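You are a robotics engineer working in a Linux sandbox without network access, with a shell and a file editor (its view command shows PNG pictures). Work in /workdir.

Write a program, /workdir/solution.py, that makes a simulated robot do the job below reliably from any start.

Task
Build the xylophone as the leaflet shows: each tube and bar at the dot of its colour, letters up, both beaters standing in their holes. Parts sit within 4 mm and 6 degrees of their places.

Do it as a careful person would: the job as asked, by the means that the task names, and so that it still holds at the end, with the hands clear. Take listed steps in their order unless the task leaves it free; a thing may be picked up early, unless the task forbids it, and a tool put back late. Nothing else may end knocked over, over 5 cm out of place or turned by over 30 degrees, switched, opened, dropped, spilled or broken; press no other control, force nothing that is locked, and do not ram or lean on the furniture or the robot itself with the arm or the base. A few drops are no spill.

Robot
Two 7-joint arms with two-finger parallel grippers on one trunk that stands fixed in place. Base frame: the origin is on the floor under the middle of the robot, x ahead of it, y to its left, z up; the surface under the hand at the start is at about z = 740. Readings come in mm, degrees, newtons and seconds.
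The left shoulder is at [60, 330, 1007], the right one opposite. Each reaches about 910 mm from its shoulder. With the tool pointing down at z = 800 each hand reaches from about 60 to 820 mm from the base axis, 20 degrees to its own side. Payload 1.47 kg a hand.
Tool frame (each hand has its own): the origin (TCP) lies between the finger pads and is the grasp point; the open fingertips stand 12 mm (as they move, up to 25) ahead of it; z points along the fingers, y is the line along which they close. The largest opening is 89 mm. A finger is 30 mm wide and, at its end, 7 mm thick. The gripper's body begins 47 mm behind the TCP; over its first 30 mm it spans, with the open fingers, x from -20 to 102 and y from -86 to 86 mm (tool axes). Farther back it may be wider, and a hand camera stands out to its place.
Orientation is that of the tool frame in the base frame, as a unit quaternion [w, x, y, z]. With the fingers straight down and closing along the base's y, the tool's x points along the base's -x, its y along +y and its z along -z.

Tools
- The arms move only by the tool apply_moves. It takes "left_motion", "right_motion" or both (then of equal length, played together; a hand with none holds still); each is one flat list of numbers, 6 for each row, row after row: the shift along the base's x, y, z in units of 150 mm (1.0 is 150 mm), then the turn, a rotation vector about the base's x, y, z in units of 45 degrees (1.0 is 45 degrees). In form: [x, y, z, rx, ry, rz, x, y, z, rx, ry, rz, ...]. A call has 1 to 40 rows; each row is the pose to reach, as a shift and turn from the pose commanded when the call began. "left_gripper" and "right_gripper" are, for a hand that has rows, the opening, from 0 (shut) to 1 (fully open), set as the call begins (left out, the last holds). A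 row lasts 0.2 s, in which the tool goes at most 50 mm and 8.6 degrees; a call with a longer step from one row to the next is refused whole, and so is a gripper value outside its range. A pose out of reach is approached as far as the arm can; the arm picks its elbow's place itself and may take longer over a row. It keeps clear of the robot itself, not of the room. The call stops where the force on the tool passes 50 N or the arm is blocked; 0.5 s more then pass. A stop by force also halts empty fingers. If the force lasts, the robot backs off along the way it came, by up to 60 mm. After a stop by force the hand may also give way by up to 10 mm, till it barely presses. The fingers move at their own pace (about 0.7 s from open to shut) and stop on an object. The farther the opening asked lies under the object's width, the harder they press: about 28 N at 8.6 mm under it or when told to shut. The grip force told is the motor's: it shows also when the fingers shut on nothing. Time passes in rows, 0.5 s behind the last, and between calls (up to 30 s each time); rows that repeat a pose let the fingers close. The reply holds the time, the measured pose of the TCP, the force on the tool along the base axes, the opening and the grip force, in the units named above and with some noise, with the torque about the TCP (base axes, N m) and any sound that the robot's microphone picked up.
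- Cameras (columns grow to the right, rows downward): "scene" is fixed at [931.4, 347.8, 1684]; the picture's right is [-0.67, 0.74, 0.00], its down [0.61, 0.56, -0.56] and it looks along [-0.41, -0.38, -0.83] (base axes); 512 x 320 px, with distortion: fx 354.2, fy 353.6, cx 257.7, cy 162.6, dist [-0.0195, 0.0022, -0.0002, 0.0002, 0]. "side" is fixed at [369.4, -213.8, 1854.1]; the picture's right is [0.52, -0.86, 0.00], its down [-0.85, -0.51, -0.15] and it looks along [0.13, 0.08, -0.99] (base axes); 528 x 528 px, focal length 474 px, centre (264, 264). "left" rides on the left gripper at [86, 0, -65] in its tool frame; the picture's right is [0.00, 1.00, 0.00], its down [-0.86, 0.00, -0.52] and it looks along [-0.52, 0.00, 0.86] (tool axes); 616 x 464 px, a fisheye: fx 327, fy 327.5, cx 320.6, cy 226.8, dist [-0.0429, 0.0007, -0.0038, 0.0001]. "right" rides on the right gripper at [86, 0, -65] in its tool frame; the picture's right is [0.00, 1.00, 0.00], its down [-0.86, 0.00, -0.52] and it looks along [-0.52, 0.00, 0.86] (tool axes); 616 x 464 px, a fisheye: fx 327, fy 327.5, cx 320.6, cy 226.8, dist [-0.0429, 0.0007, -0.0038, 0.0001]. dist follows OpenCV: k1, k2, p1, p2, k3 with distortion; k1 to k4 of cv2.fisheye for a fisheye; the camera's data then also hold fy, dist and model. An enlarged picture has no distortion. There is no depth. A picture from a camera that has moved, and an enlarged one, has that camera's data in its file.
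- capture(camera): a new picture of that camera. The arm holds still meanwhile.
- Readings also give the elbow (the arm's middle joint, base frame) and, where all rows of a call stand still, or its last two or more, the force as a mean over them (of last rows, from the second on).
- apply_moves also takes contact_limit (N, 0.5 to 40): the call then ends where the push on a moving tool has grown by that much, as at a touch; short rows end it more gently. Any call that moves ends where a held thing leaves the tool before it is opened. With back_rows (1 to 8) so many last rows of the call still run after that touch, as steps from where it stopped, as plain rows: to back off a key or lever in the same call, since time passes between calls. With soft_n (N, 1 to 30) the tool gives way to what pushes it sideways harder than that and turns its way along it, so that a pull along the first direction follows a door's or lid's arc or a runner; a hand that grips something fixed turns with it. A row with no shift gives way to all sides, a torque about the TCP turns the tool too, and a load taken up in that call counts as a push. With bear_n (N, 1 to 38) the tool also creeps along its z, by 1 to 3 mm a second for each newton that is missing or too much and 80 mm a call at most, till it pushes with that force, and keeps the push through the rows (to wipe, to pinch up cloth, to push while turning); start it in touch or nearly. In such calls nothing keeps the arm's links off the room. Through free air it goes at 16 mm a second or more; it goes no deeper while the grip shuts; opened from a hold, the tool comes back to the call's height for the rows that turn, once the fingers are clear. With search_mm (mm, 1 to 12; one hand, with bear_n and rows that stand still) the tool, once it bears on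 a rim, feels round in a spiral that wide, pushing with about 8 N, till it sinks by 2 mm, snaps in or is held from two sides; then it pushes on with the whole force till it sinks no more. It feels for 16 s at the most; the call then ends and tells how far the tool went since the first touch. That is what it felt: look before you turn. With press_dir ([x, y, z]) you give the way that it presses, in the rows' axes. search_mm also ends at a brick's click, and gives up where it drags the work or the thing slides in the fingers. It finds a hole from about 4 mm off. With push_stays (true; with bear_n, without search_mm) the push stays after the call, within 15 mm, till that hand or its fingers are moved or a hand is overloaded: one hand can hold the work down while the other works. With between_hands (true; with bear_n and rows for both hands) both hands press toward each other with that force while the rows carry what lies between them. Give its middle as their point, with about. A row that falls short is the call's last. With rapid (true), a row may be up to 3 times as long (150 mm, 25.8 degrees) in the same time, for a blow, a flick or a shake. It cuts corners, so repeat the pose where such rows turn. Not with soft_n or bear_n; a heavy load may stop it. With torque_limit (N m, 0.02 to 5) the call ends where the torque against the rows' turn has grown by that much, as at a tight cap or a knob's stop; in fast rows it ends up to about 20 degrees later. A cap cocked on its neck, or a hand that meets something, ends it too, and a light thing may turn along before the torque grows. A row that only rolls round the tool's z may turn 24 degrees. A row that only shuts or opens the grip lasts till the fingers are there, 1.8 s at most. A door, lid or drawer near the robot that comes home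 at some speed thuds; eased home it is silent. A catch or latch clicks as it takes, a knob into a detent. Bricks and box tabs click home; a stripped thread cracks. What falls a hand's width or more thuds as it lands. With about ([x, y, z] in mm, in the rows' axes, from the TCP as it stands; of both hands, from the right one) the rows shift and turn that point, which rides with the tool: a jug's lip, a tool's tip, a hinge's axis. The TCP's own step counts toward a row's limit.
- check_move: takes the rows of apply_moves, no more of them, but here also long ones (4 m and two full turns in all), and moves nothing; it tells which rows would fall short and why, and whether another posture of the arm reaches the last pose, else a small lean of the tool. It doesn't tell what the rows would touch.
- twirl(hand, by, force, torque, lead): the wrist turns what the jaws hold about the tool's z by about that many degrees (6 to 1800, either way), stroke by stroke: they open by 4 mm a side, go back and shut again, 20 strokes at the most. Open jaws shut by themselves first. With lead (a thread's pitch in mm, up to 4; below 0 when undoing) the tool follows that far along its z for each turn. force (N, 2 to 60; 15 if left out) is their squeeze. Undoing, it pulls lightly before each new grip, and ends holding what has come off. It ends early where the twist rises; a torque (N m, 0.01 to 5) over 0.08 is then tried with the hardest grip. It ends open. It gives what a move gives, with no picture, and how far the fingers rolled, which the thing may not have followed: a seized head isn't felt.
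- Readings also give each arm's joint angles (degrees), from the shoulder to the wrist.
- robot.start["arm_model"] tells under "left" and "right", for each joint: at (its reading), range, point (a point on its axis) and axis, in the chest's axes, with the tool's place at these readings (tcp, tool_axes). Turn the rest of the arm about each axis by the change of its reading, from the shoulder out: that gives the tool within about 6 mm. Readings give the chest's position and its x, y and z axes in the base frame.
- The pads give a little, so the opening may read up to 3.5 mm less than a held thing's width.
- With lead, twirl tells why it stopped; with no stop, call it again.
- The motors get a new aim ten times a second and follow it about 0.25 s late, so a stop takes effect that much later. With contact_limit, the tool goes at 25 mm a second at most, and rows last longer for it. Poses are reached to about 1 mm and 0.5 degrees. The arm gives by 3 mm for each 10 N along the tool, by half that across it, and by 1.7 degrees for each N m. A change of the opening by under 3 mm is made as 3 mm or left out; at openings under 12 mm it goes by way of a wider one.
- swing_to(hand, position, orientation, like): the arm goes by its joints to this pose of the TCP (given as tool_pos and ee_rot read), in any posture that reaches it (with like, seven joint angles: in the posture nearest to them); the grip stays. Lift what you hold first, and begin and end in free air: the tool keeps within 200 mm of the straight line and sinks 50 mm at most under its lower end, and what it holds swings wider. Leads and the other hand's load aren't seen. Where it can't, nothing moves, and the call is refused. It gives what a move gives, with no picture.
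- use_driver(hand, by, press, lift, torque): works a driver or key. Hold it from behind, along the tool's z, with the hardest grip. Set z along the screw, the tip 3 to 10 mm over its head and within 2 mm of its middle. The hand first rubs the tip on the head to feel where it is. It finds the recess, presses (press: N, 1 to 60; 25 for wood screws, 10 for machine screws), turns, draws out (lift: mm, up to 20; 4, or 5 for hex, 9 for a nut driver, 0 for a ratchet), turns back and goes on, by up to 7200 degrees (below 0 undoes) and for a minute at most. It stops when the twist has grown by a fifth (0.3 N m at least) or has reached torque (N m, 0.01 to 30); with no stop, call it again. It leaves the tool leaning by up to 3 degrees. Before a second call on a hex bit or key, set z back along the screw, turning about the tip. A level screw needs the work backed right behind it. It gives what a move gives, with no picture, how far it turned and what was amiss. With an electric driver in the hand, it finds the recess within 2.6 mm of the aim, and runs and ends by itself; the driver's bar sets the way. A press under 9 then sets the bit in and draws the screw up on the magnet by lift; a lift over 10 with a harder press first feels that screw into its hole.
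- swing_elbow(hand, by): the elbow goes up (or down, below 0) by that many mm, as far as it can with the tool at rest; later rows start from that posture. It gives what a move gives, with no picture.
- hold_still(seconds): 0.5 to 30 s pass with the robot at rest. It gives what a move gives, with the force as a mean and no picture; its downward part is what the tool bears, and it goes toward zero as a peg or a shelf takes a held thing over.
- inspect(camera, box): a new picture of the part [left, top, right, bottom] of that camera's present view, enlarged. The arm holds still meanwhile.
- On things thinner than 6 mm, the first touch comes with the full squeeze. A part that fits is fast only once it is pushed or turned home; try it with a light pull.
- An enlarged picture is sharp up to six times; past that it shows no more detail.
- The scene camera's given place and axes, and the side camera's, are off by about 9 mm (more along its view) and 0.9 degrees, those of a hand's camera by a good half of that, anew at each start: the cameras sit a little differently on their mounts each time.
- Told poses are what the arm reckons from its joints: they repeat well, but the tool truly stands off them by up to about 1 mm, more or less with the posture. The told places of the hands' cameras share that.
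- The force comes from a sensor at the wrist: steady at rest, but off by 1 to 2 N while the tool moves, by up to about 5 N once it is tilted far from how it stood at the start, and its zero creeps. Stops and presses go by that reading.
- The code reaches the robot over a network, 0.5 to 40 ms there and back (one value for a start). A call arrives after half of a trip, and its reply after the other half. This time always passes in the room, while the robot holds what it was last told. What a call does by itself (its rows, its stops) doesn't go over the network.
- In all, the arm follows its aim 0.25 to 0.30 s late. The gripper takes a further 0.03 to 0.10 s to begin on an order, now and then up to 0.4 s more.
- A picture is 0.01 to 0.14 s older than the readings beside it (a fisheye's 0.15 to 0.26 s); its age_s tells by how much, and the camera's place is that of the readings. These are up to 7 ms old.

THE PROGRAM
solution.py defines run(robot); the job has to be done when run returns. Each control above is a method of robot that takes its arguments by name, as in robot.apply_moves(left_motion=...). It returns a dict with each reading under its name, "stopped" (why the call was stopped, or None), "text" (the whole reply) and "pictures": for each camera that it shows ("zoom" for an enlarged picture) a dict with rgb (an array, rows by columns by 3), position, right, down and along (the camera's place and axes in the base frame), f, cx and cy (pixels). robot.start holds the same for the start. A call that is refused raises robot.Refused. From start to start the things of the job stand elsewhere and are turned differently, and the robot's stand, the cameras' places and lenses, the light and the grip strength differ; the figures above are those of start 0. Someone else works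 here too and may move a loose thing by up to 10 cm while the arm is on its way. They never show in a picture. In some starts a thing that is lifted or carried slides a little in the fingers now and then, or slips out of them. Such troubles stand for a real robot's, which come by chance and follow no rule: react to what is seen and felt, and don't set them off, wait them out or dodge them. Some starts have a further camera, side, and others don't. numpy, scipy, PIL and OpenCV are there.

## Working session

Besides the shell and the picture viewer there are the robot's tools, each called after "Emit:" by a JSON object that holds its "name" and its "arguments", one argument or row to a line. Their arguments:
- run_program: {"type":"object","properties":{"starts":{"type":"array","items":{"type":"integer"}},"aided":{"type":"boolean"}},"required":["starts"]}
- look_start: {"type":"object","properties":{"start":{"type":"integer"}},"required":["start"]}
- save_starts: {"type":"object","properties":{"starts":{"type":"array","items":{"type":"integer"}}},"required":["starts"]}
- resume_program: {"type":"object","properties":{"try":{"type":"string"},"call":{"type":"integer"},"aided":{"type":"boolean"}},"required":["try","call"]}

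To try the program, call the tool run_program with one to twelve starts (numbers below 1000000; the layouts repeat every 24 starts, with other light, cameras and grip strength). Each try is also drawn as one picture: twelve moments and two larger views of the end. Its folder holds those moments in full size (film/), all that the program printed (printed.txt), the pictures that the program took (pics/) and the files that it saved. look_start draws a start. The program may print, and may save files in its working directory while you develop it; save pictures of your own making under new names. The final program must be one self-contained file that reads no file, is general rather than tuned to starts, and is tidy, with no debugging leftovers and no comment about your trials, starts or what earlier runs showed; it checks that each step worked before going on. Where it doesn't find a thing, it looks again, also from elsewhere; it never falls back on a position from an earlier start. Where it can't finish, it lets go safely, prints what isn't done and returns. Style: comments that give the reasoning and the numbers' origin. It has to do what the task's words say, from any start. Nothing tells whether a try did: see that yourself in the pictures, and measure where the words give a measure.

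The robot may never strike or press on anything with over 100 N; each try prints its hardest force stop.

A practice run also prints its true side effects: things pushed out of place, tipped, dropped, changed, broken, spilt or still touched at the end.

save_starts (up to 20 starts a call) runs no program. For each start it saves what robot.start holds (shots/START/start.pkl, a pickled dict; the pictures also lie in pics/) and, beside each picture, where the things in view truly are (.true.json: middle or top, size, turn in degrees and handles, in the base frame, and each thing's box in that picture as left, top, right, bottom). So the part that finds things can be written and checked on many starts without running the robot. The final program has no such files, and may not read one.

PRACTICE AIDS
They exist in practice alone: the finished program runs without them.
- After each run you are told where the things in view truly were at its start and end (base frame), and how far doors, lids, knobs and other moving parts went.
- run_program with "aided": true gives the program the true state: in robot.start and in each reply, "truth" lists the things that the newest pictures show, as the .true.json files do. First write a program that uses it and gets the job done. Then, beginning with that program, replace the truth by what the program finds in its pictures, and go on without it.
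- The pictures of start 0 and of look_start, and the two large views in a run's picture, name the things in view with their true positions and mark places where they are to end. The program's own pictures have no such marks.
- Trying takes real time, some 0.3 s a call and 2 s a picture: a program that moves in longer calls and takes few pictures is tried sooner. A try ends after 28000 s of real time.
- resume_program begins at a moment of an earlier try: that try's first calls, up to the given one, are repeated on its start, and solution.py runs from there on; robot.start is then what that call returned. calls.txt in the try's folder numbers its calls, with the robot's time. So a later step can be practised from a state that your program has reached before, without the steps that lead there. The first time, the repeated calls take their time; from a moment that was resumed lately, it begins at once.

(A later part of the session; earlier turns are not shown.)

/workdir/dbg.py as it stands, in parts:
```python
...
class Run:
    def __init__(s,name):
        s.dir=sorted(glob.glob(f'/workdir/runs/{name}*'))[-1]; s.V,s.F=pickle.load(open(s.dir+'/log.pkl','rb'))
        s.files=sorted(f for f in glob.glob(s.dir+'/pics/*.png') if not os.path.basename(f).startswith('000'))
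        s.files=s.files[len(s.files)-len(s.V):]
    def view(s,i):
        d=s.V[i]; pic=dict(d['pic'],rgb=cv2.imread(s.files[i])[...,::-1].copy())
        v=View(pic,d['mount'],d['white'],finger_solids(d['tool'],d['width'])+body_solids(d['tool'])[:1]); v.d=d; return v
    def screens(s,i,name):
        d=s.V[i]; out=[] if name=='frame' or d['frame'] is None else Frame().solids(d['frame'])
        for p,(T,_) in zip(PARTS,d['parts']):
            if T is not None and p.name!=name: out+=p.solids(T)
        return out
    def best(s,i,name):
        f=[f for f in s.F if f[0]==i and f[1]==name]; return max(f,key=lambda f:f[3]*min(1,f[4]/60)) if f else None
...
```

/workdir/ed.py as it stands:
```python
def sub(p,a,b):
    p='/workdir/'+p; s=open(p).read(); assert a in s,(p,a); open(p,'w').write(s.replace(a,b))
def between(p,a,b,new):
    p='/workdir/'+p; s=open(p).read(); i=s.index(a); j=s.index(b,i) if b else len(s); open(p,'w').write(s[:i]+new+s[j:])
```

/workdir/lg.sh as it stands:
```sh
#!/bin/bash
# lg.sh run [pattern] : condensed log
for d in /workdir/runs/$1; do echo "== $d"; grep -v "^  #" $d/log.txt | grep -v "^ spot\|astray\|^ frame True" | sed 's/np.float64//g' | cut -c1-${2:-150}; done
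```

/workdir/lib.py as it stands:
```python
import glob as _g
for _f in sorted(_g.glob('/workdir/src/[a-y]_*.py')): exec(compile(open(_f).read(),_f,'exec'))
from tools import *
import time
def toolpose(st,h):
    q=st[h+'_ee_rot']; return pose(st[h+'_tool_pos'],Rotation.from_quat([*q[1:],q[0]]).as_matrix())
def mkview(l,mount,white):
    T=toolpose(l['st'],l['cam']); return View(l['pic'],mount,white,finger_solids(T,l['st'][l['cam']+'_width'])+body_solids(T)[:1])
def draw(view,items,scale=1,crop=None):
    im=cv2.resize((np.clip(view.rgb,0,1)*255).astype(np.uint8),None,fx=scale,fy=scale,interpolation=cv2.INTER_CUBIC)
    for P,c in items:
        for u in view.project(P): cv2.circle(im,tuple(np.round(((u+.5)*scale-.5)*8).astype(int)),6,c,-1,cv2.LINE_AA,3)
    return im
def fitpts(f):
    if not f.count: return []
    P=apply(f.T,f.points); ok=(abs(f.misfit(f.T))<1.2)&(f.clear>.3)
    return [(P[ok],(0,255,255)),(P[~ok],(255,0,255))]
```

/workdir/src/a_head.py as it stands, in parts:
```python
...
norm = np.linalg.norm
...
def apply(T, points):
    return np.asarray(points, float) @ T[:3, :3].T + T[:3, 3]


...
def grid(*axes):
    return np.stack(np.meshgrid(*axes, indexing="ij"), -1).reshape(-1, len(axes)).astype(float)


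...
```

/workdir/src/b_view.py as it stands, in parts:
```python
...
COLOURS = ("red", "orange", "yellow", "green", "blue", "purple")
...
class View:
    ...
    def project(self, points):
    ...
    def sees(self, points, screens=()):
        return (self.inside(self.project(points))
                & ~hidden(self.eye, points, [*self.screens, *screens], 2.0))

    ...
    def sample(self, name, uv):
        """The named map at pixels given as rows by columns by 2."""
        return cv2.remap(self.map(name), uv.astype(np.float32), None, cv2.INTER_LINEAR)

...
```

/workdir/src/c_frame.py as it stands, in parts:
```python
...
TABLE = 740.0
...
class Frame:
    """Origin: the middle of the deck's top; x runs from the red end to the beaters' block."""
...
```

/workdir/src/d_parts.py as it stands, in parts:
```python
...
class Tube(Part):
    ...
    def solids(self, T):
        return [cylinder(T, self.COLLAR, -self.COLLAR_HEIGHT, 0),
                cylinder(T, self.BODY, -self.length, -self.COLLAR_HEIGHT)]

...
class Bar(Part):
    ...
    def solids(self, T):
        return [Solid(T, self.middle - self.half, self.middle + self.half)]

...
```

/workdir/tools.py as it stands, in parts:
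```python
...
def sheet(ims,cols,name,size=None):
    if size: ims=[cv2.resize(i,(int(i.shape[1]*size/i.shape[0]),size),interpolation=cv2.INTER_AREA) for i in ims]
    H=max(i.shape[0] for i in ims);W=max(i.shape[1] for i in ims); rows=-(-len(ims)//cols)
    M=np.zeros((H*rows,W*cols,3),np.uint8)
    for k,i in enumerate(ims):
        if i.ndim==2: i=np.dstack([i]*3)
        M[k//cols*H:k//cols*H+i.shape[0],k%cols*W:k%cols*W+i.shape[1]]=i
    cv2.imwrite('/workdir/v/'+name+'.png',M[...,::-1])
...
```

View /workdir/start0/pics/000_scene.png

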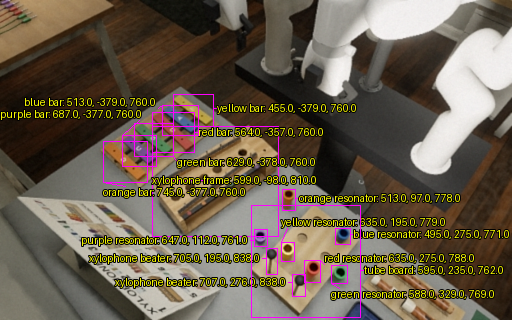

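```bash
cd /workdir && ./lg.sh 010_start1 120 | head -120; cat runs/010_start1/printed.txt | cut -c1-200
```

```text
== /workdir/runs/010_start1
CAL right [-0.6, 1.24, -0.5, -0.38, 0.16, 1.0] frame [607.3, 10.2, 838.7] 16.3
CAL left [-0.09, 2.17, -6.65, -0.27, 0.37, 0.17] frame [608.3, 9.6, 837.2] 16.9
INSTALL red tube cpu 9
 plan 2.4 left tilt22 lean0 az -60 open 49 direct True
 close red tube True [635.9, 325.5, 829.0] err[1.2, 0.6, -2.0] tilt0.4/0 [0.79, 0.78]
 plan 2.0 left tilt22 lean0 az -60 open 49 direct True
 grip [0.8] 0.8 [0.6, -0.4, -0.7, -0.6, -0.2, -0.3] err[1.3, -0.1, -0.8] tilt0.7/1
 grip [0.76] 0.76 [0.4, -0.1, -0.4, -0.2, -0.2, -0.1] err[1.2, -0.2, -0.1] tilt0.3/0
 put ((1.6), 'drop', (6.0))
 CHECK red tube True 1.0 [0.4, 0.3, -1.0, -0.2, 0.0, -0.0] err[2.1, -1.5, -0.7] tilt0.6/0
INSTALL orange tube cpu 17
 plan 2.3 left tilt31 lean0 az -75 open 49 direct True
 close orange tube True [496.1, 245.2, 820.7] err[1.2, -0.1, -0.8] tilt0.5/0 [0.86]
 plan 2.2 left tilt31 lean0 az -75 open 49 direct True
 grip [0.83] 0.83 [-1.7, -0.4, 0.3, -0.6, 2.2, -0.3] err[-0.0, -1.4, 0.3] tilt2.7/2
 grip [0.75] 0.78 [1.0, 0.1, -0.9, -0.4, 2.1, -0.2] err[-0.6, -2.7, 1.2] tilt2.4/1
 put ((1.8), 'drop', (6.0))
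 CHECK orange tube True 0.89 [-0.0, 0.4, 0.6, -0.2, -0.9, 0.0] err[2.1, -1.6, -0.3] tilt0.9/0
INSTALL yellow tube cpu 22
 plan 2.3 left tilt31 lean0 az -75 open 49 direct True
 close yellow tube True [614.4, 177.8, 809.9] err[0.4, 0.0, 1.9] tilt0.5/0 [0.95]
 plan 2.1 left tilt31 lean0 az -75 open 49 direct True
 grip [0.88] 0.88 [0.0, -0.2, 2.3, -0.1, -0.3, -0.1] err[1.1, 0.0, 0.2] tilt0.3/0
 grip [0.9] 0.9 [-0.3, -0.3, -0.4, -0.0, -0.0, -0.0] err[1.2, -0.1, -0.3] tilt0.4/1
 put ((1.4), 'drop', (4.0))
 CHECK yellow tube True 0.97 [0.5, 0.4, 1.9, -0.1, -1.0, 0.0] err[1.8, -0.9, 1.5] tilt1.1/0
INSTALL green tube cpu 24
 plan 2.2 left tilt31 lean0 az -90 open 49 direct True
 close green tube True [447.5, 192.7, 796.6] err[1.3, 0.0, -0.9] tilt0.8/0 [0.98]
 plan 2.1 left tilt31 lean0 az -90 open 49 direct True
 grip [0.85] 0.85 [0.0, -0.6, -0.3, -0.1, 0.1, -0.0] err[1.3, -0.1, -0.2] tilt0.8/2
 grip [0.88] 0.88 [0.2, 0.2, 0.1, 0.1, 0.0, 0.0] err[0.9, 0.2, 0.1] tilt0.4/1
 put ((2.0), 'drop', (8.0))
 CHECK green tube True 0.98 [-0.6, 0.3, 0.3, -0.5, -0.8, 0.0] err[1.7, -0.5, 0.8] tilt1.2/0
INSTALL blue tube cpu 26
 plan 2.4 left tilt31 lean0 az -75 open 49 direct True
 close blue tube True [445.9, 379.3, 791.4] err[0.8, 0.6, -0.1] tilt0.8/0 [1.0]
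 plan 2.3 left tilt31 lean0 az -75 open 49 direct True
   TEXT ['heard: thud']
SETBACK the left arm was stopped (stopped in row 9 (left hand): the held thing left the tool; the commanded pose is now 
SETBACK no grip on it is free and in reach
INSTALL purple tube cpu 30
 plan 2.8 left tilt22 lean0 az 60 open 49 direct True
 close purple tube True [559.8, 185.1, 783.4] err[-0.0, 1.0, 0.9] tilt0.6/0 [0.89]
 plan 2.4 left tilt22 lean0 az 60 open 49 direct True
 grip [0.84] 0.84 [-1.4, -0.5, 0.6, -0.1, -0.8, -0.1] err[0.9, 0.5, -0.4] tilt0.8/1
 grip [0.86] 0.86 [-0.1, -0.1, -0.2, -0.0, 0.0, -0.0] err[1.7, 0.4, -0.4] tilt0.6/1
 put ((0.9), 'drop', (4.0))
 CHECK purple tube True 1.0 [0.4, 0.8, 1.0, 1.1, 0.5, -0.0] err[1.5, 0.5, 2.6] tilt1.1/0
INSTALL red bar cpu 32
 plan 2.5 right tilt31 lean0 az 89 open 48 direct True
 close red bar True [580.8, -329.4, 766.9] err[-0.3, 0.5, -0.1] tilt0.9/0 [0.99]
 plan 1.7 right tilt31 lean0 az 89 open 48 direct True
 grip [0.96] 0.96 [-1.0, -0.1, 0.0, -0.7, 1.2, 0.5] err[0.3, 0.0, 1.3] tilt1.0/0
 grip [0.96] 0.96 [0.3, 0.1, -0.0, 0.1, -0.0, -0.0] err[0.8, -0.0, 1.8] tilt0.2/1
 put ((0.5), 'drop', (0.0))
 CHECK red bar True 0.98 [-0.0, 0.6, -0.7, -0.6, 0.1, 0.1] err[-0.6, 0.9, 1.4] tilt0.6/0
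INSTALL orange bar cpu 33
 plan 7.7 right tilt33 lean-11 az -72 open 50 direct True
 close orange bar True [786.5, -349.1, 761.6] err[-1.3, 0.9, -3.2] tilt15.1/13 [0.71, 0.72, 0.6, 0.17]
 plan 6.3 right tilt35 lean-16 az -71 open 51 direct True
 close orange bar True [787.8, -347.2, 765.0] err[0.1, 2.8, 0.2] tilt14.4/13 [0.67, 0.7, 0.57, 0.6]
 plan 5.6 right tilt35 lean-16 az -71 open 51 direct True
 close orange bar True [787.9, -348.9, 763.7] err[0.1, 1.1, -1.1] tilt14.8/13 [0.96]
 plan 5.7 right tilt35 lean-16 az -71 open 51 direct True
 grip [0.92] 0.92 [0.3, 0.4, 0.6, 1.2, 1.4, 2.1] err[1.3, -0.6, 1.3] tilt2.6/5
 grip [0.9] 0.9 [0.2, 0.0, -0.2, 5.3, 0.3, 2.9] err[0.1, 0.2, 2.1] tilt6.5/2
 put ((1.0), 'drop', (2.0))
SETBACK it sticks on the way in
 plan 8.1 right tilt11 lean-11 az 0 open 50 direct True
 close orange bar True [605.1, -482.3, 752.3] err[86.2, -469.0, -118.6] tilt32.5/0 [0.61, 0.34, 0.36, 0.41]
SETBACK no grip on it is free and in reach
INSTALL yellow bar cpu 49
 plan 2.4 right tilt31 lean0 az -90 open 48 direct True
 close yellow bar True [465.7, -329.8, 768.0] err[0.6, 0.3, 1.0] tilt0.7/0 [0.99]
 plan 2.4 right tilt31 lean0 az -91 open 48 direct True
 grip [0.98] 0.98 [-0.1, -0.8, 0.4, 0.1, 0.3, 0.6] err[0.7, 0.2, 0.2] tilt0.4/0
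 grip [0.99] 0.99 [-0.1, -0.0, -0.4, 0.1, 0.3, -0.0] err[1.1, -0.1, -0.7] tilt0.5/1
 put ((0.8), 'drop', (0.0))
 CHECK yellow bar True 0.99 [0.9, 0.3, 0.2, 0.6, 0.3, 0.0] err[0.8, 0.5, 0.6] tilt0.7/0
INSTALL green bar cpu 50
 plan 4.2 right tilt31 lean0 az -91 open 48 direct True
 close green bar True [638.8, -329.8, 766.1] err[-0.2, 0.2, -0.9] tilt0.2/0 [1.0]
 plan 4.1 right tilt31 lean0 az -91 open 48 direct True
SETBACK the right arm was stopped (stopped in row 5 (right hand): the held thing left the tool; the commanded pose is no
 plan 7.5 right tilt31 lean0 az -78 open 40 direct True
 close green bar True [651.1, -319.0, 767.0] err[0.0, 1.0, -0.0] tilt0.8/0 [0.99]
 plan 5.9 right tilt32 lean-6 az -78 open 49 direct True
 close green bar True [650.4, -319.9, 767.1] err[-0.6, 0.1, 0.1] tilt0.2/0 [1.0]
 plan 5.5 right tilt32 lean-6 az -78 open 49 direct True
 grip [0.97] 0.97 [0.2, 0.5, -0.3, -0.6, 0.5, 0.1] err[0.9, -0.6, 1.5] tilt0.5/1
 grip [0.97] 0.97 [-0.0, 0.2, 0.4, -0.2, -0.3, -0.0] err[1.2, -0.9, 1.0] tilt0.4/1
 put ((0.5), 'drop', (0.0))
 CHECK green bar True 0.97 [-1.3, 0.6, 0.4, -0.6, -1.2, 0.4] err[0.4, 0.4, 0.4] tilt1.1/0
INSTALL blue bar cpu 62
 plan 3.2 right tilt31 lean0 az 89 open 48 direct True
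 close blue bar True [522.8, -329.8, 767.7] err[-0.5, 0.2, 0.7] tilt2.8/0 [0.98]
 plan 3.1 right tilt31 lean0 az 89 open 48 direct True
SETBACK the right arm was stopped (stopped in row 5 (right hand): the held thing left the tool; the commanded pose is no
 plan 3.6 right tilt31 lean0 az 84 open 48 direct True
 close blue bar True [518.1, -331.3, 767.3] err[0.1, -0.3, 0.3] tilt0.3/0 [0.97]
 plan 3.1 right tilt31 lean0 az 85 open 48 direct True
   TEXT ['heard: thud']
SETBACK the right arm was stopped (stopped in row 9 (right hand): the held thing left the tool; the commanded pose is no
INSTALL purple bar cpu 65
 plan 3.5 right tilt32 lean6 az 91 open 49 direct True
 close purple bar True [697.4, -329.4, 766.3] err[-0.7, 0.4, -0.7] tilt1.4/0 [1.0]
 plan 3.4 right tilt32 lean6 az 91 open 49 direct True
 grip [0.96] 0.96 [-0.4, -0.0, -0.5, -0.9, 0.1, -0.6] err[0.2, -1.2, -0.6] tilt0.7/1
 grip [0.97] 0.97 [0.1, -0.3, -0.1, -0.7, 0.4, -0.5] err[0.4, -1.1, -0.5] tilt0.7/1
 put ((2.0), 'drop', (0.0))
 CHECK purple bar True 0.99 [0.9, 0.8, -0.4, -0.0, 0.5, -0.4] err[-0.5, -1.2, -1.2] tilt0.7/0
INSTALL beater 1 cpu 66
 plan 0.3 left tilt24 lean0 az -30 open 40 direct True
 close beater 1 True [705.7, 324.8, 914.8] err[0.8, -0.5, -2.7] tilt0.2/0 [0.96]
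 plan 0.2 left tilt24 lean0 az -30 open 40 direct True
 grip [0.78] 1.0 [-1.0, -0.6, -0.5, 0.0, -30.0, 0.0] err[-36.0, 19.8, 8.1] tilt30.2/0
 grip [1.0] 1.0 [0.4, -0.1, -0.3, -0.0, 0.0, 0.0] err[-19.8, 34.3, -13.1] tilt0.2/30
 put ((0.2), 'drop', (0.0))
blue tube: the left arm was stopped (stopped in row 9 (left hand): the held thing left the tool; the 
blue tube: no grip on it is free and in reach
orange bar: it sticks on the way in
orange bar: no grip on it is free and in reach
green bar: the right arm was stopped (stopped in row 5 (right hand): the held thing left the tool; th
blue bar: the right arm was stopped (stopped in row 5 (right hand): the held thing left the tool; th
blue bar: the right arm was stopped (stopped in row 9 (right hand): the held thing left the tool; th
beater 1: it sticks on the way in
beater 1: it wasn't found
beater 2: the frame has moved
beater 2: no grip on it is free and in reach
```

View /workdir/runs/010_start1/film.png

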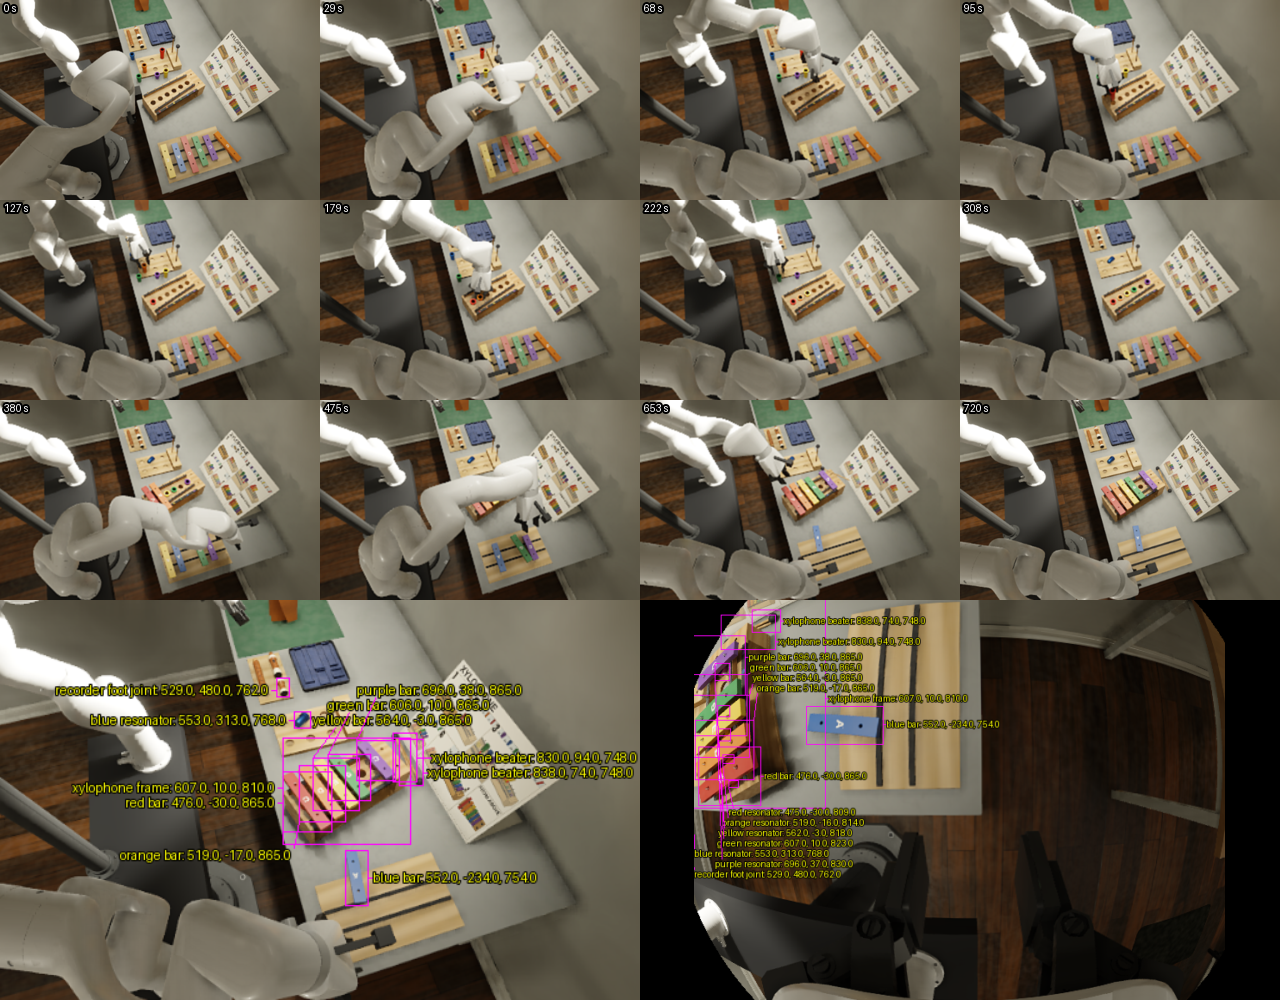

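```bash
cd /workdir && for r in 010_start1 010_start4 010_start8 010_start12; do echo == $r; awk '/^INSTALL/{name=$2" "$3} /VIEW/{v=$3} /^ grip/{g[name]=g[name]" "v} /contact_limit.: 3/{n[name]++} END{for(k in n) print k, n[k], "views", g[k]}' runs/$r/log.txt | sort | tr '\n' ';'; echo; done; grep -A45 "INSTALL purple tube" runs/010_start4/log.txt | cut -c1-150 | tail -36
```

```text
== 010_start1
beater 1 1 views  69 70;green bar 1 views  58 59;green tube 1 views  27 28;orange bar 1 views  43 44;orange tube 8 views  19 20;purple bar 1 views  65 66;purple tube 1 views  33 34;red bar 1 views  37 38;red tube 1 views  15 16;yellow bar 1 views  51 52;yellow tube 1 views  23 24;
== 010_start4
beater 1 4 views  67 68 71 72;beater 2 3 views  75 76 79 80;blue bar 1 views  59 60;blue tube 1 views  35 36;green bar 1 views  55 56;green tube 1 views  31 32;orange bar 1 views  47 48;orange tube 2 views  19 20;purple bar 1 views  63 64;purple tube 5 views  39 40;red bar 1 views  43 44;red tube 1 views  15 16;yellow bar 1 views  51 52;yellow tube 1 views  23 24;
== 010_start8
beater 1 2 views  66 67;beater 2 3 views  76 77;blue bar 1 views  57 58;blue tube 1 views  32 33;green bar 1 views  53 54;green tube 1 views  28 29;orange bar 1 views  44 45;orange tube 1 views  20 21;purple bar 1 views  61 62;purple tube 5 views  36 37;red bar 1 views  40 41;red tube 1 views  15 16;yellow bar 1 views  49 50;yellow tube 1 views  24 25;
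== 010_start12
blue bar 1 views  105 106;blue tube 1 views  50 51;green bar 1 views  101 102;orange bar 1 views  93 94;orange tube 1 views  19 20;red bar 3 views  78 79;red tube 1 views  15 16;yellow bar 1 views  97 98;yellow tube 1 views  23 24;
  #189 l apply n8 {'contact_limit': 6} [486.9, 216.2, 796.8] F [1.2, 0.5, 2.4] w 49.2 q [7, 14, 18, 134, -54, 44, 129] t 280.7 
  #190 l apply n3 {'left_gripper': 0.0} [486.9, 216.2, 796.9] F [1.3, 0.5, 2.4] w 32.0 q [7, 14, 18, 134, -54, 44, 129] t 282.0 
  #191 l apply n4  [486.7, 216.3, 827.0] F [1.3, 0.5, 1.7] w 32.0 q [7, 9, 19, 134, -49, 46, 124] t 283.4 
  #192 l apply n12  [468.6, -8.2, 935.1] F [1.8, 0.8, 1.9] w 32.0 q [31, 35, 25, 76, -31, 98, 149] t 286.7 
  #193 VIEW 39
 grip [0.82] 0.82 [-0.5, -0.7, -0.1, -0.4, -0.5, -0.2] err[-0.1, -1.6, 0.9] tilt0.4/1
 frame True 0.95 415 [0.38, -0.63, -0.1, 0.03, -0.06, 0.05]
  #194 l apply n5  [468.4, -7.1, 903.1] F [1.6, 0.9, 1.7] w 32.0 q [28, 32, 28, 87, -37, 88, 142] t 288.6 
  #195 VIEW 40
 grip [0.87] 0.87 [0.2, -0.1, 0.0, -0.1, 0.1, -0.1] err[-0.5, -1.0, 1.1] tilt0.6/1
 frame True 0.95 403 [0.42, 1.3, -1.95, 0.09, 0.1, 0.03]
 put (np.float64(2.4), 'drop', np.float64(8.0))
  #196 l apply n2  [468.7, -7.7, 899.6] F [1.7, 0.8, 2.1] w 32.0 q [28, 33, 28, 87, -37, 88, 142] t 289.9 
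  #197 l apply n2  [468.2, -6.4, 897.1] F [1.6, 0.7, 2.1] w 32.0 q [28, 33, 28, 88, -37, 88, 142] t 290.9 
 astray 0.56
  #198 l apply n2  [468.7, -7.5, 895.6] F [1.5, 0.5, 2.1] w 32.0 q [28, 33, 28, 87, -37, 88, 141] t 291.9 
 astray 0.38
  #199 l apply n2  [467.9, -6.3, 896.2] F [1.5, 0.6, 1.8] w 32.0 q [28, 32, 28, 88, -37, 87, 142] t 292.8 
 astray 0.6
  #200 l apply n8 {'contact_limit': 3} [468.3, -7.9, 891.4] F [1.5, -0.1, 1.7] w 32.0 q [28, 33, 28, 88, -37, 87, 142] t 294.7 stopped in row 7 (left 
  #201 l apply n2  [469.2, -5.7, 899.3] F [1.6, 0.6, 1.9] w 32.0 q [28, 33, 28, 87, -37, 88, 141] t 295.6 
  #202 l apply n2  [469.8, -7.2, 897.3] F [1.6, 0.7, 1.8] w 32.0 q [28, 33, 28, 87, -37, 88, 141] t 296.6 
 astray 0.48
  #203 l apply n2  [470.2, -6.4, 895.1] F [1.7, 0.7, 1.9] w 32.0 q [29, 33, 28, 87, -37, 88, 142] t 297.5 
 astray 0.98
  #204 l apply n2  [469.4, -7.3, 896.0] F [1.7, 0.6, 2.0] w 32.0 q [29, 33, 28, 88, -37, 87, 142] t 298.5 
 astray 0.45
  #205 l apply n8 {'contact_limit': 3} [468.6, -8.0, 891.2] F [1.3, 0.0, 2.0] w 32.0 q [29, 33, 28, 87, -37, 87, 142] t 300.3 stopped in row 7 (left h
  #206 l apply n2  [468.1, -5.7, 899.9] F [1.6, 0.6, 1.9] w 32.0 q [28, 32, 28, 88, -37, 87, 141] t 301.3 
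  #207 l apply n2  [467.5, -6.7, 897.0] F [1.5, 0.7, 1.9] w 32.0 q [29, 33, 28, 87, -36, 88, 141] t 302.2 
 astray 0.51
  #208 l apply n2  [467.5, -7.3, 895.9] F [1.7, 0.7, 2.0] w 32.0 q [29, 33, 27, 88, -37, 87, 142] t 303.2 
 astray 0.45
  #209 l apply n2  [467.5, -7.4, 895.8] F [1.7, 0.7, 2.0] w 32.0 q [29, 33, 27, 88, -37, 87, 142] t 304.2 
 astray 0.53
  #210 l apply n8 {'contact_limit': 3} [467.7, -8.1, 891.8] F [2.1, -0.1, 2.7] w 32.0 q [29, 33, 27, 88, -37, 87, 142] t 305.9 stopped in row 6 (left 
```

```bash
cd /workdir && grep -A75 "INSTALL purple tube" runs/010_start4/log.txt | grep "contact_limit\|CHECK" | cut -c1-300 | tail -7; grep -A75 "INSTALL orange tube" runs/010_start1/log.txt | grep "contact_limit\|CHECK" | cut -c1-100; python3 dbg.py 010_start4 40:purple_tube 36:blue_tube 010_start8 37:purple_tube 010_start1 20:orange_tube 16:red_tube 69:beater_1 010_start4 68:beater_1 010_start8 67:beater_1
```

```text
  #200 l apply n8 {'contact_limit': 3} [468.3, -7.9, 891.4] F [1.5, -0.1, 1.7] w 32.0 q [28, 33, 28, 88, -37, 87, 142] t 294.7 stopped in row 7 (left hand): the force on the tool changed by as much as was asked; the commanded pose now lies on the row's line, as far along as the tool got
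  #205 l apply n8 {'contact_limit': 3} [468.6, -8.0, 891.2] F [1.3, 0.0, 2.0] w 32.0 q [29, 33, 28, 87, -37, 87, 142] t 300.3 stopped in row 7 (left hand): the force on the tool changed by as much as was asked; the commanded pose now lies on the row's line, as far along as the tool got
  #210 l apply n8 {'contact_limit': 3} [467.7, -8.1, 891.8] F [2.1, -0.1, 2.7] w 32.0 q [29, 33, 27, 88, -37, 87, 142] t 305.9 stopped in row 6 (left hand): the force on the tool changed by as much as was asked; the commanded pose now lies on the row's line, as far along as the tool got
  #214 l apply n8 {'contact_limit': 3} [468.4, -5.7, 894.5] F [1.6, 0.7, 2.1] w 32.0 q [29, 33, 27, 88, -37, 87, 142] t 310.2 stopped in row 5 (left hand): the force on the tool changed by as much as was asked; the commanded pose now lies on the row's line, as far along as the tool got
  #217 l apply n9 {'contact_limit': 3} [468.5, -8.4, 888.4] F [-0.8, 0.0, 2.6] w 32.0 q [29, 34, 27, 87, -37, 87, 142] t 314.4 
  #218 l apply n6 {'contact_limit': 6} [468.2, -7.6, 870.8] F [-0.3, -2.0, 2.1] w 32.0 q [29, 34, 26, 90, -37, 84, 143] t 316.2 
 CHECK purple tube True 1.0 [0.7, 1.4, 0.3, -0.4, -1.2, -0.0] err[-0.4, -0.1, 1.6] tilt1.3/0
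  #83 l apply n8 {'contact_limit': 6} [494.8, 251.7, 832.9] F [-1.4, -0.3, 0.4] w 48.9 q [22, 6, -22
  #94 l apply n7 {'contact_limit': 3} [521.2, -11.9, 928.1] F [-0.5, -0.4, 0.1] w 31.5 q [35, 21, -9
  #97 l apply n9 {'contact_limit': 3} [522.6, -13.4, 928.0] F [-0.6, -0.1, -0.2] w 31.5 q [35, 21, -
  #102 l apply n8 {'contact_limit': 3} [520.2, -12.3, 928.3] F [-0.9, 0.0, 0.5] w 31.5 q [35, 21, -9
  #105 l apply n9 {'contact_limit': 3} [521.6, -11.9, 928.3] F [-0.6, -0.1, 0.3] w 31.5 q [35, 21, -
  #110 l apply n8 {'contact_limit': 3} [520.8, -13.0, 927.9] F [-0.8, 0.1, 0.1] w 31.5 q [34, 21, -8
  #115 l apply n8 {'contact_limit': 3} [523.0, -10.8, 928.4] F [-0.7, -0.3, 0.4] w 31.5 q [34, 21, -
  #120 l apply n8 {'contact_limit': 3} [519.4, -11.2, 928.4] F [-0.7, -0.1, 0.2] w 31.5 q [34, 21, -
no fit 69:beater_1
```

View /workdir/v/a.png

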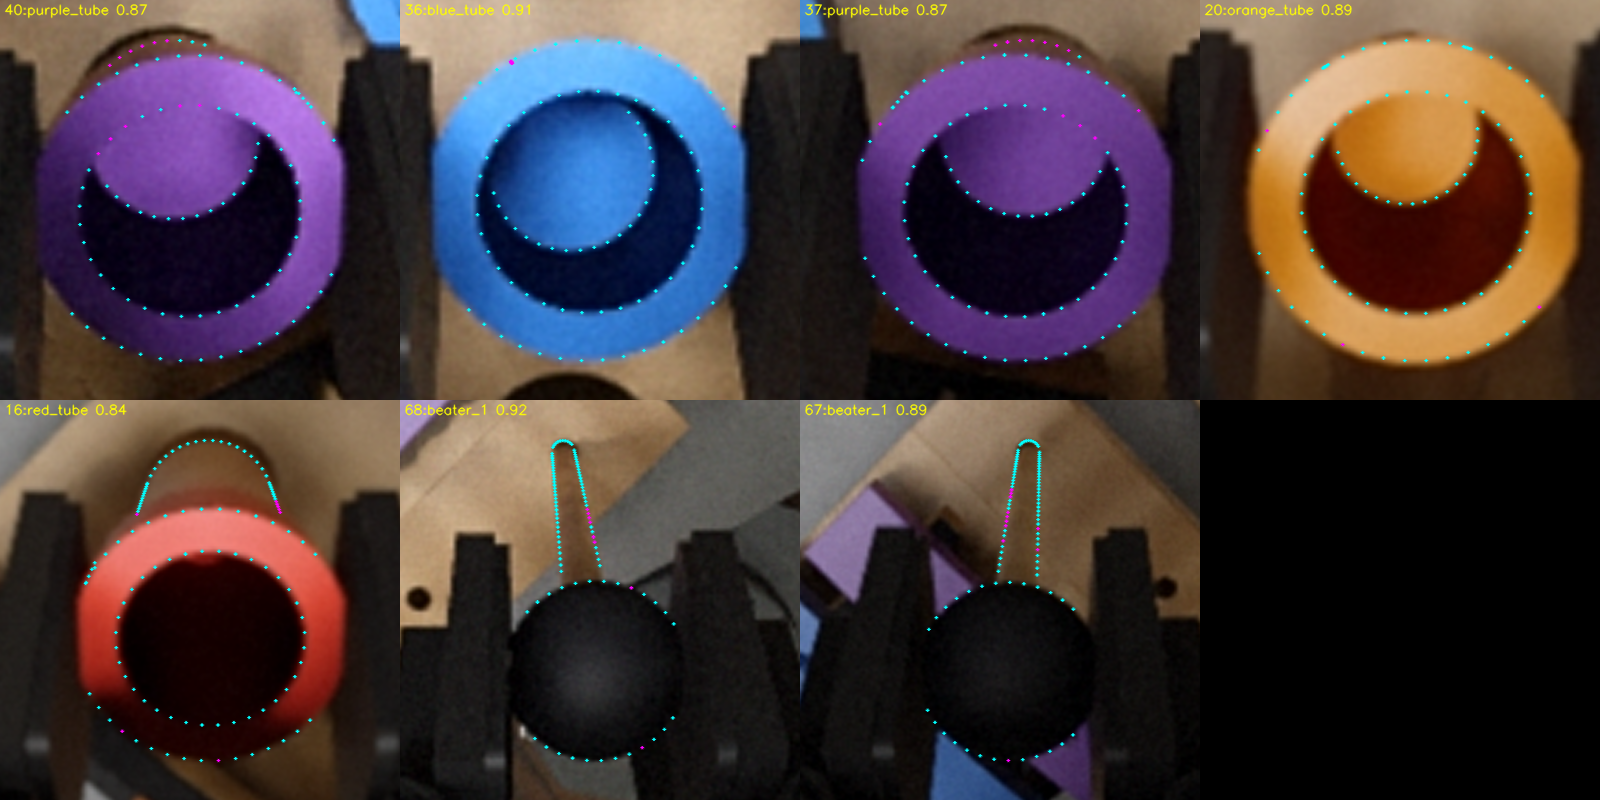

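```bash
cd /workdir
cat > t7.py <<'E'
from dbg import *
ims=[]
CELL=4
for name in ['010_start1','010_start4','010_start8','010_start12']:
    r=Run(name); xs=np.arange(380,860,CELL); ys=np.arange(-500,500,CELL)
    P=grid(xs,ys,[TABLE]); flat=np.zeros((len(xs),len(ys)),np.float32); tex=np.zeros((len(xs),len(ys),3),np.float32); bestd=np.full(flat.shape,1e9)
    for i in range(15):
        v=r.view(i)
        if abs(v.eye[2]-1110)>4 or v.T[2,2]>-.99: continue
        F=r.V[20]['frame']
        seen=v.sees(P,Frame().solids(F)).reshape(flat.shape)
        uv=v.project(P).reshape(len(xs),-1,2)
        root=np.sqrt(cv2.GaussianBlur(v.rgb,(0,0),1.5)); k=np.ones((5,5))
        v.maps['e']=(cv2.dilate(root,k)-cv2.erode(root,k)).max(2)
        e=v.sample('e',uv); ok=seen&(e<0.035)
        flat=np.maximum(flat,cv2.distanceTransform(ok.astype(np.uint8),cv2.DIST_L2,5)*CELL)
        d=norm(P-v.eye,axis=1).reshape(flat.shape); m=seen&(d<bestd); tex[m]=v.sample('rgb',uv)[m]; bestd[m]=d[m]
    im=(np.clip(tex,0,1)*255).astype(np.uint8); im[flat>22]=im[flat>22]*[.5,1,.5]+[0,0,0]; im[flat>36]=(0,255,0)
    ims.append(cv2.resize(im[::-1,::-1],None,fx=3,fy=3))
sheet(ims,2,'a')
E
python3 t7.py
```

```text
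(no output)
```

View /workdir/v/a.png

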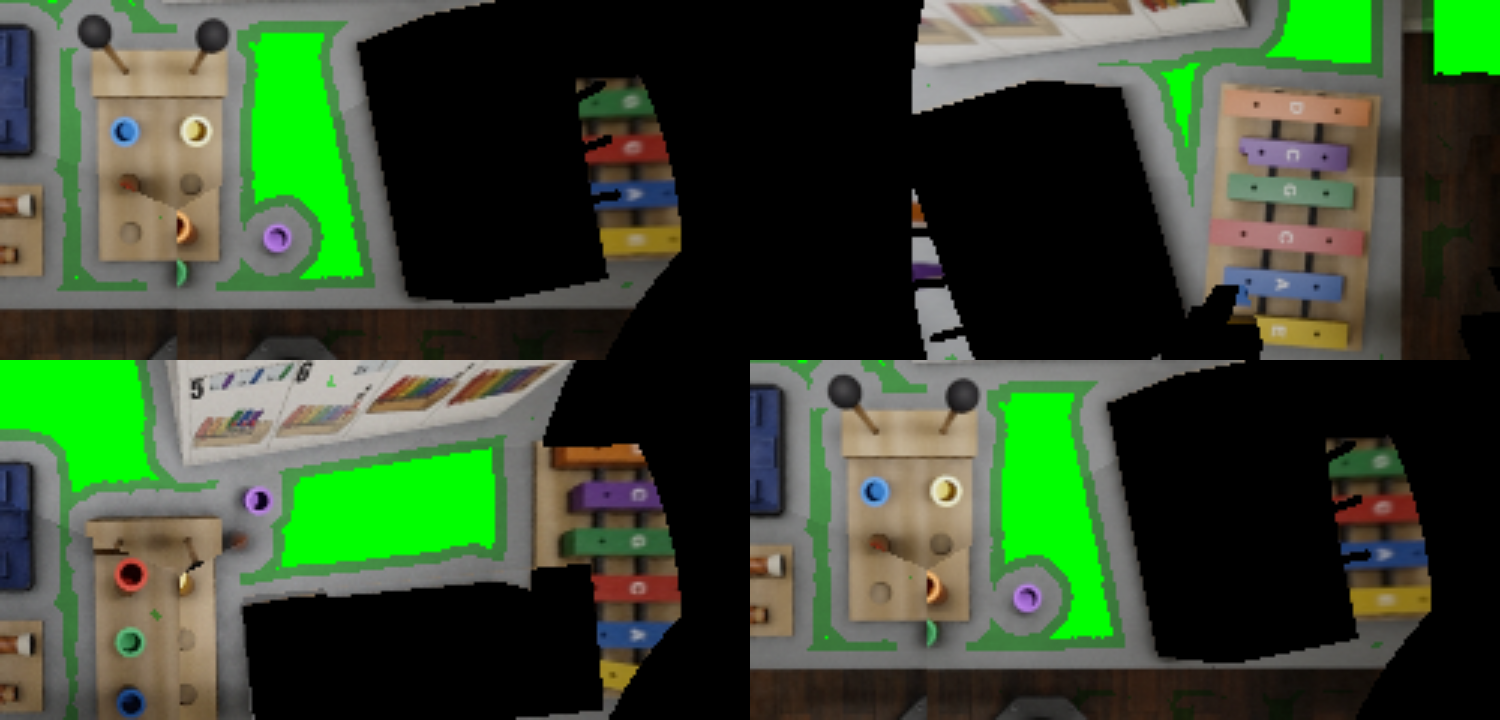

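```bash
cd /workdir && python3 - <<'E'
from ed import *
sub('dbg.py',"s.dir=sorted(glob.glob(f'/workdir/runs/{name}*'))[-1]","s.dir=sorted(glob.glob(f'/workdir/runs/{name}*'))[0]")
E
cat > t7.py <<'E'
from dbg import *
import collections
res=collections.defaultdict(list); ims=[]
for name in ['010_start1','010_start4','010_start8','010_start12']:
    r=Run(name)
    for i in range(len(r.V)):
        v=None
        for c in COLOURS:
            b=r.best(i,c+' bar')
            if b is None or b[3]<.85 or b[4]<80: continue
            v=v or r.view(i); T=b[2]; d=norm(T[:3,3]-v.eye)
            if d>260: continue
            out=[]
            for y in (0,26 if c in('red','orange','yellow') else 22):
                P=apply(T,grid(np.arange(-8,9),y+np.arange(-7,8),[0])); ok=v.sees(P,r.screens(i,c+' bar'))
                if ok.mean()<.9: out.append(np.nan); continue
                rgb=np.sqrt(v.sample('rgb',v.project(P[ok])[None])[0]).min(1)
                out.append(np.percentile(rgb,92)-np.percentile(rgb,20))
            res[c].append((*out,d,name,i))
for c in COLOURS:
    a=np.array([x[:3] for x in res[c]]); print(c,len(a),'letter',np.round(np.nanpercentile(a[:,0],[0,5,50]),2),'plain',np.round(np.nanpercentile(a[:,1],[50,95,100]),2),'nan',np.isnan(a[:,0]).sum())
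E
python3 t7.py
```

```text
red 16 letter [0.27 0.29 0.34] plain [0.07 0.13 0.14] nan 0
orange 11 letter [0.35 0.35 0.41] plain [0.07 0.12 0.13] nan 0
yellow 17 letter [0.3  0.3  0.35] plain [0.07 0.16 0.17] nan 0
green 17 letter [0.17 0.2  0.3 ] plain [0.05 0.12 0.12] nan 0
blue 20 letter [0.25 0.28 0.4 ] plain [0.04 0.07 0.07] nan 0
purple 11 letter [0.23 0.24 0.33] plain [0.05 0.16 0.24] nan 0
```

```bash
cd /workdir && python3 - <<'E'
from ed import *
between('t7.py',"                rgb=np.sqrt","            res[c]","""                rgb=np.sqrt(v.sample('rgb',v.project(P).reshape(17,15,2))).min(2)
                out.append(np.percentile(cv2.morphologyEx(rgb,cv2.MORPH_TOPHAT,np.ones((7,7))),90))
""")
sub('t7.py',"ok.mean()<.9","ok.mean()<.99")
sub('t7.py',"d>260","d>420")
E
python3 t7.py
```

```text
red 20 letter [0.11 0.2  0.3 ] plain [0.01 0.02 0.03] nan 0
orange 14 letter [0.18 0.19 0.38] plain [0.01 0.03 0.03] nan 0
yellow 20 letter [0.15 0.19 0.31] plain [0.02 0.05 0.06] nan 0
green 22 letter [0.12 0.16 0.24] plain [0.01 0.02 0.03] nan 1
blue 25 letter [0.11 0.14 0.34] plain [0.01 0.02 0.02] nan 1
purple 16 letter [0.16 0.17 0.29] plain [0.01 0.02 0.02] nan 0
```

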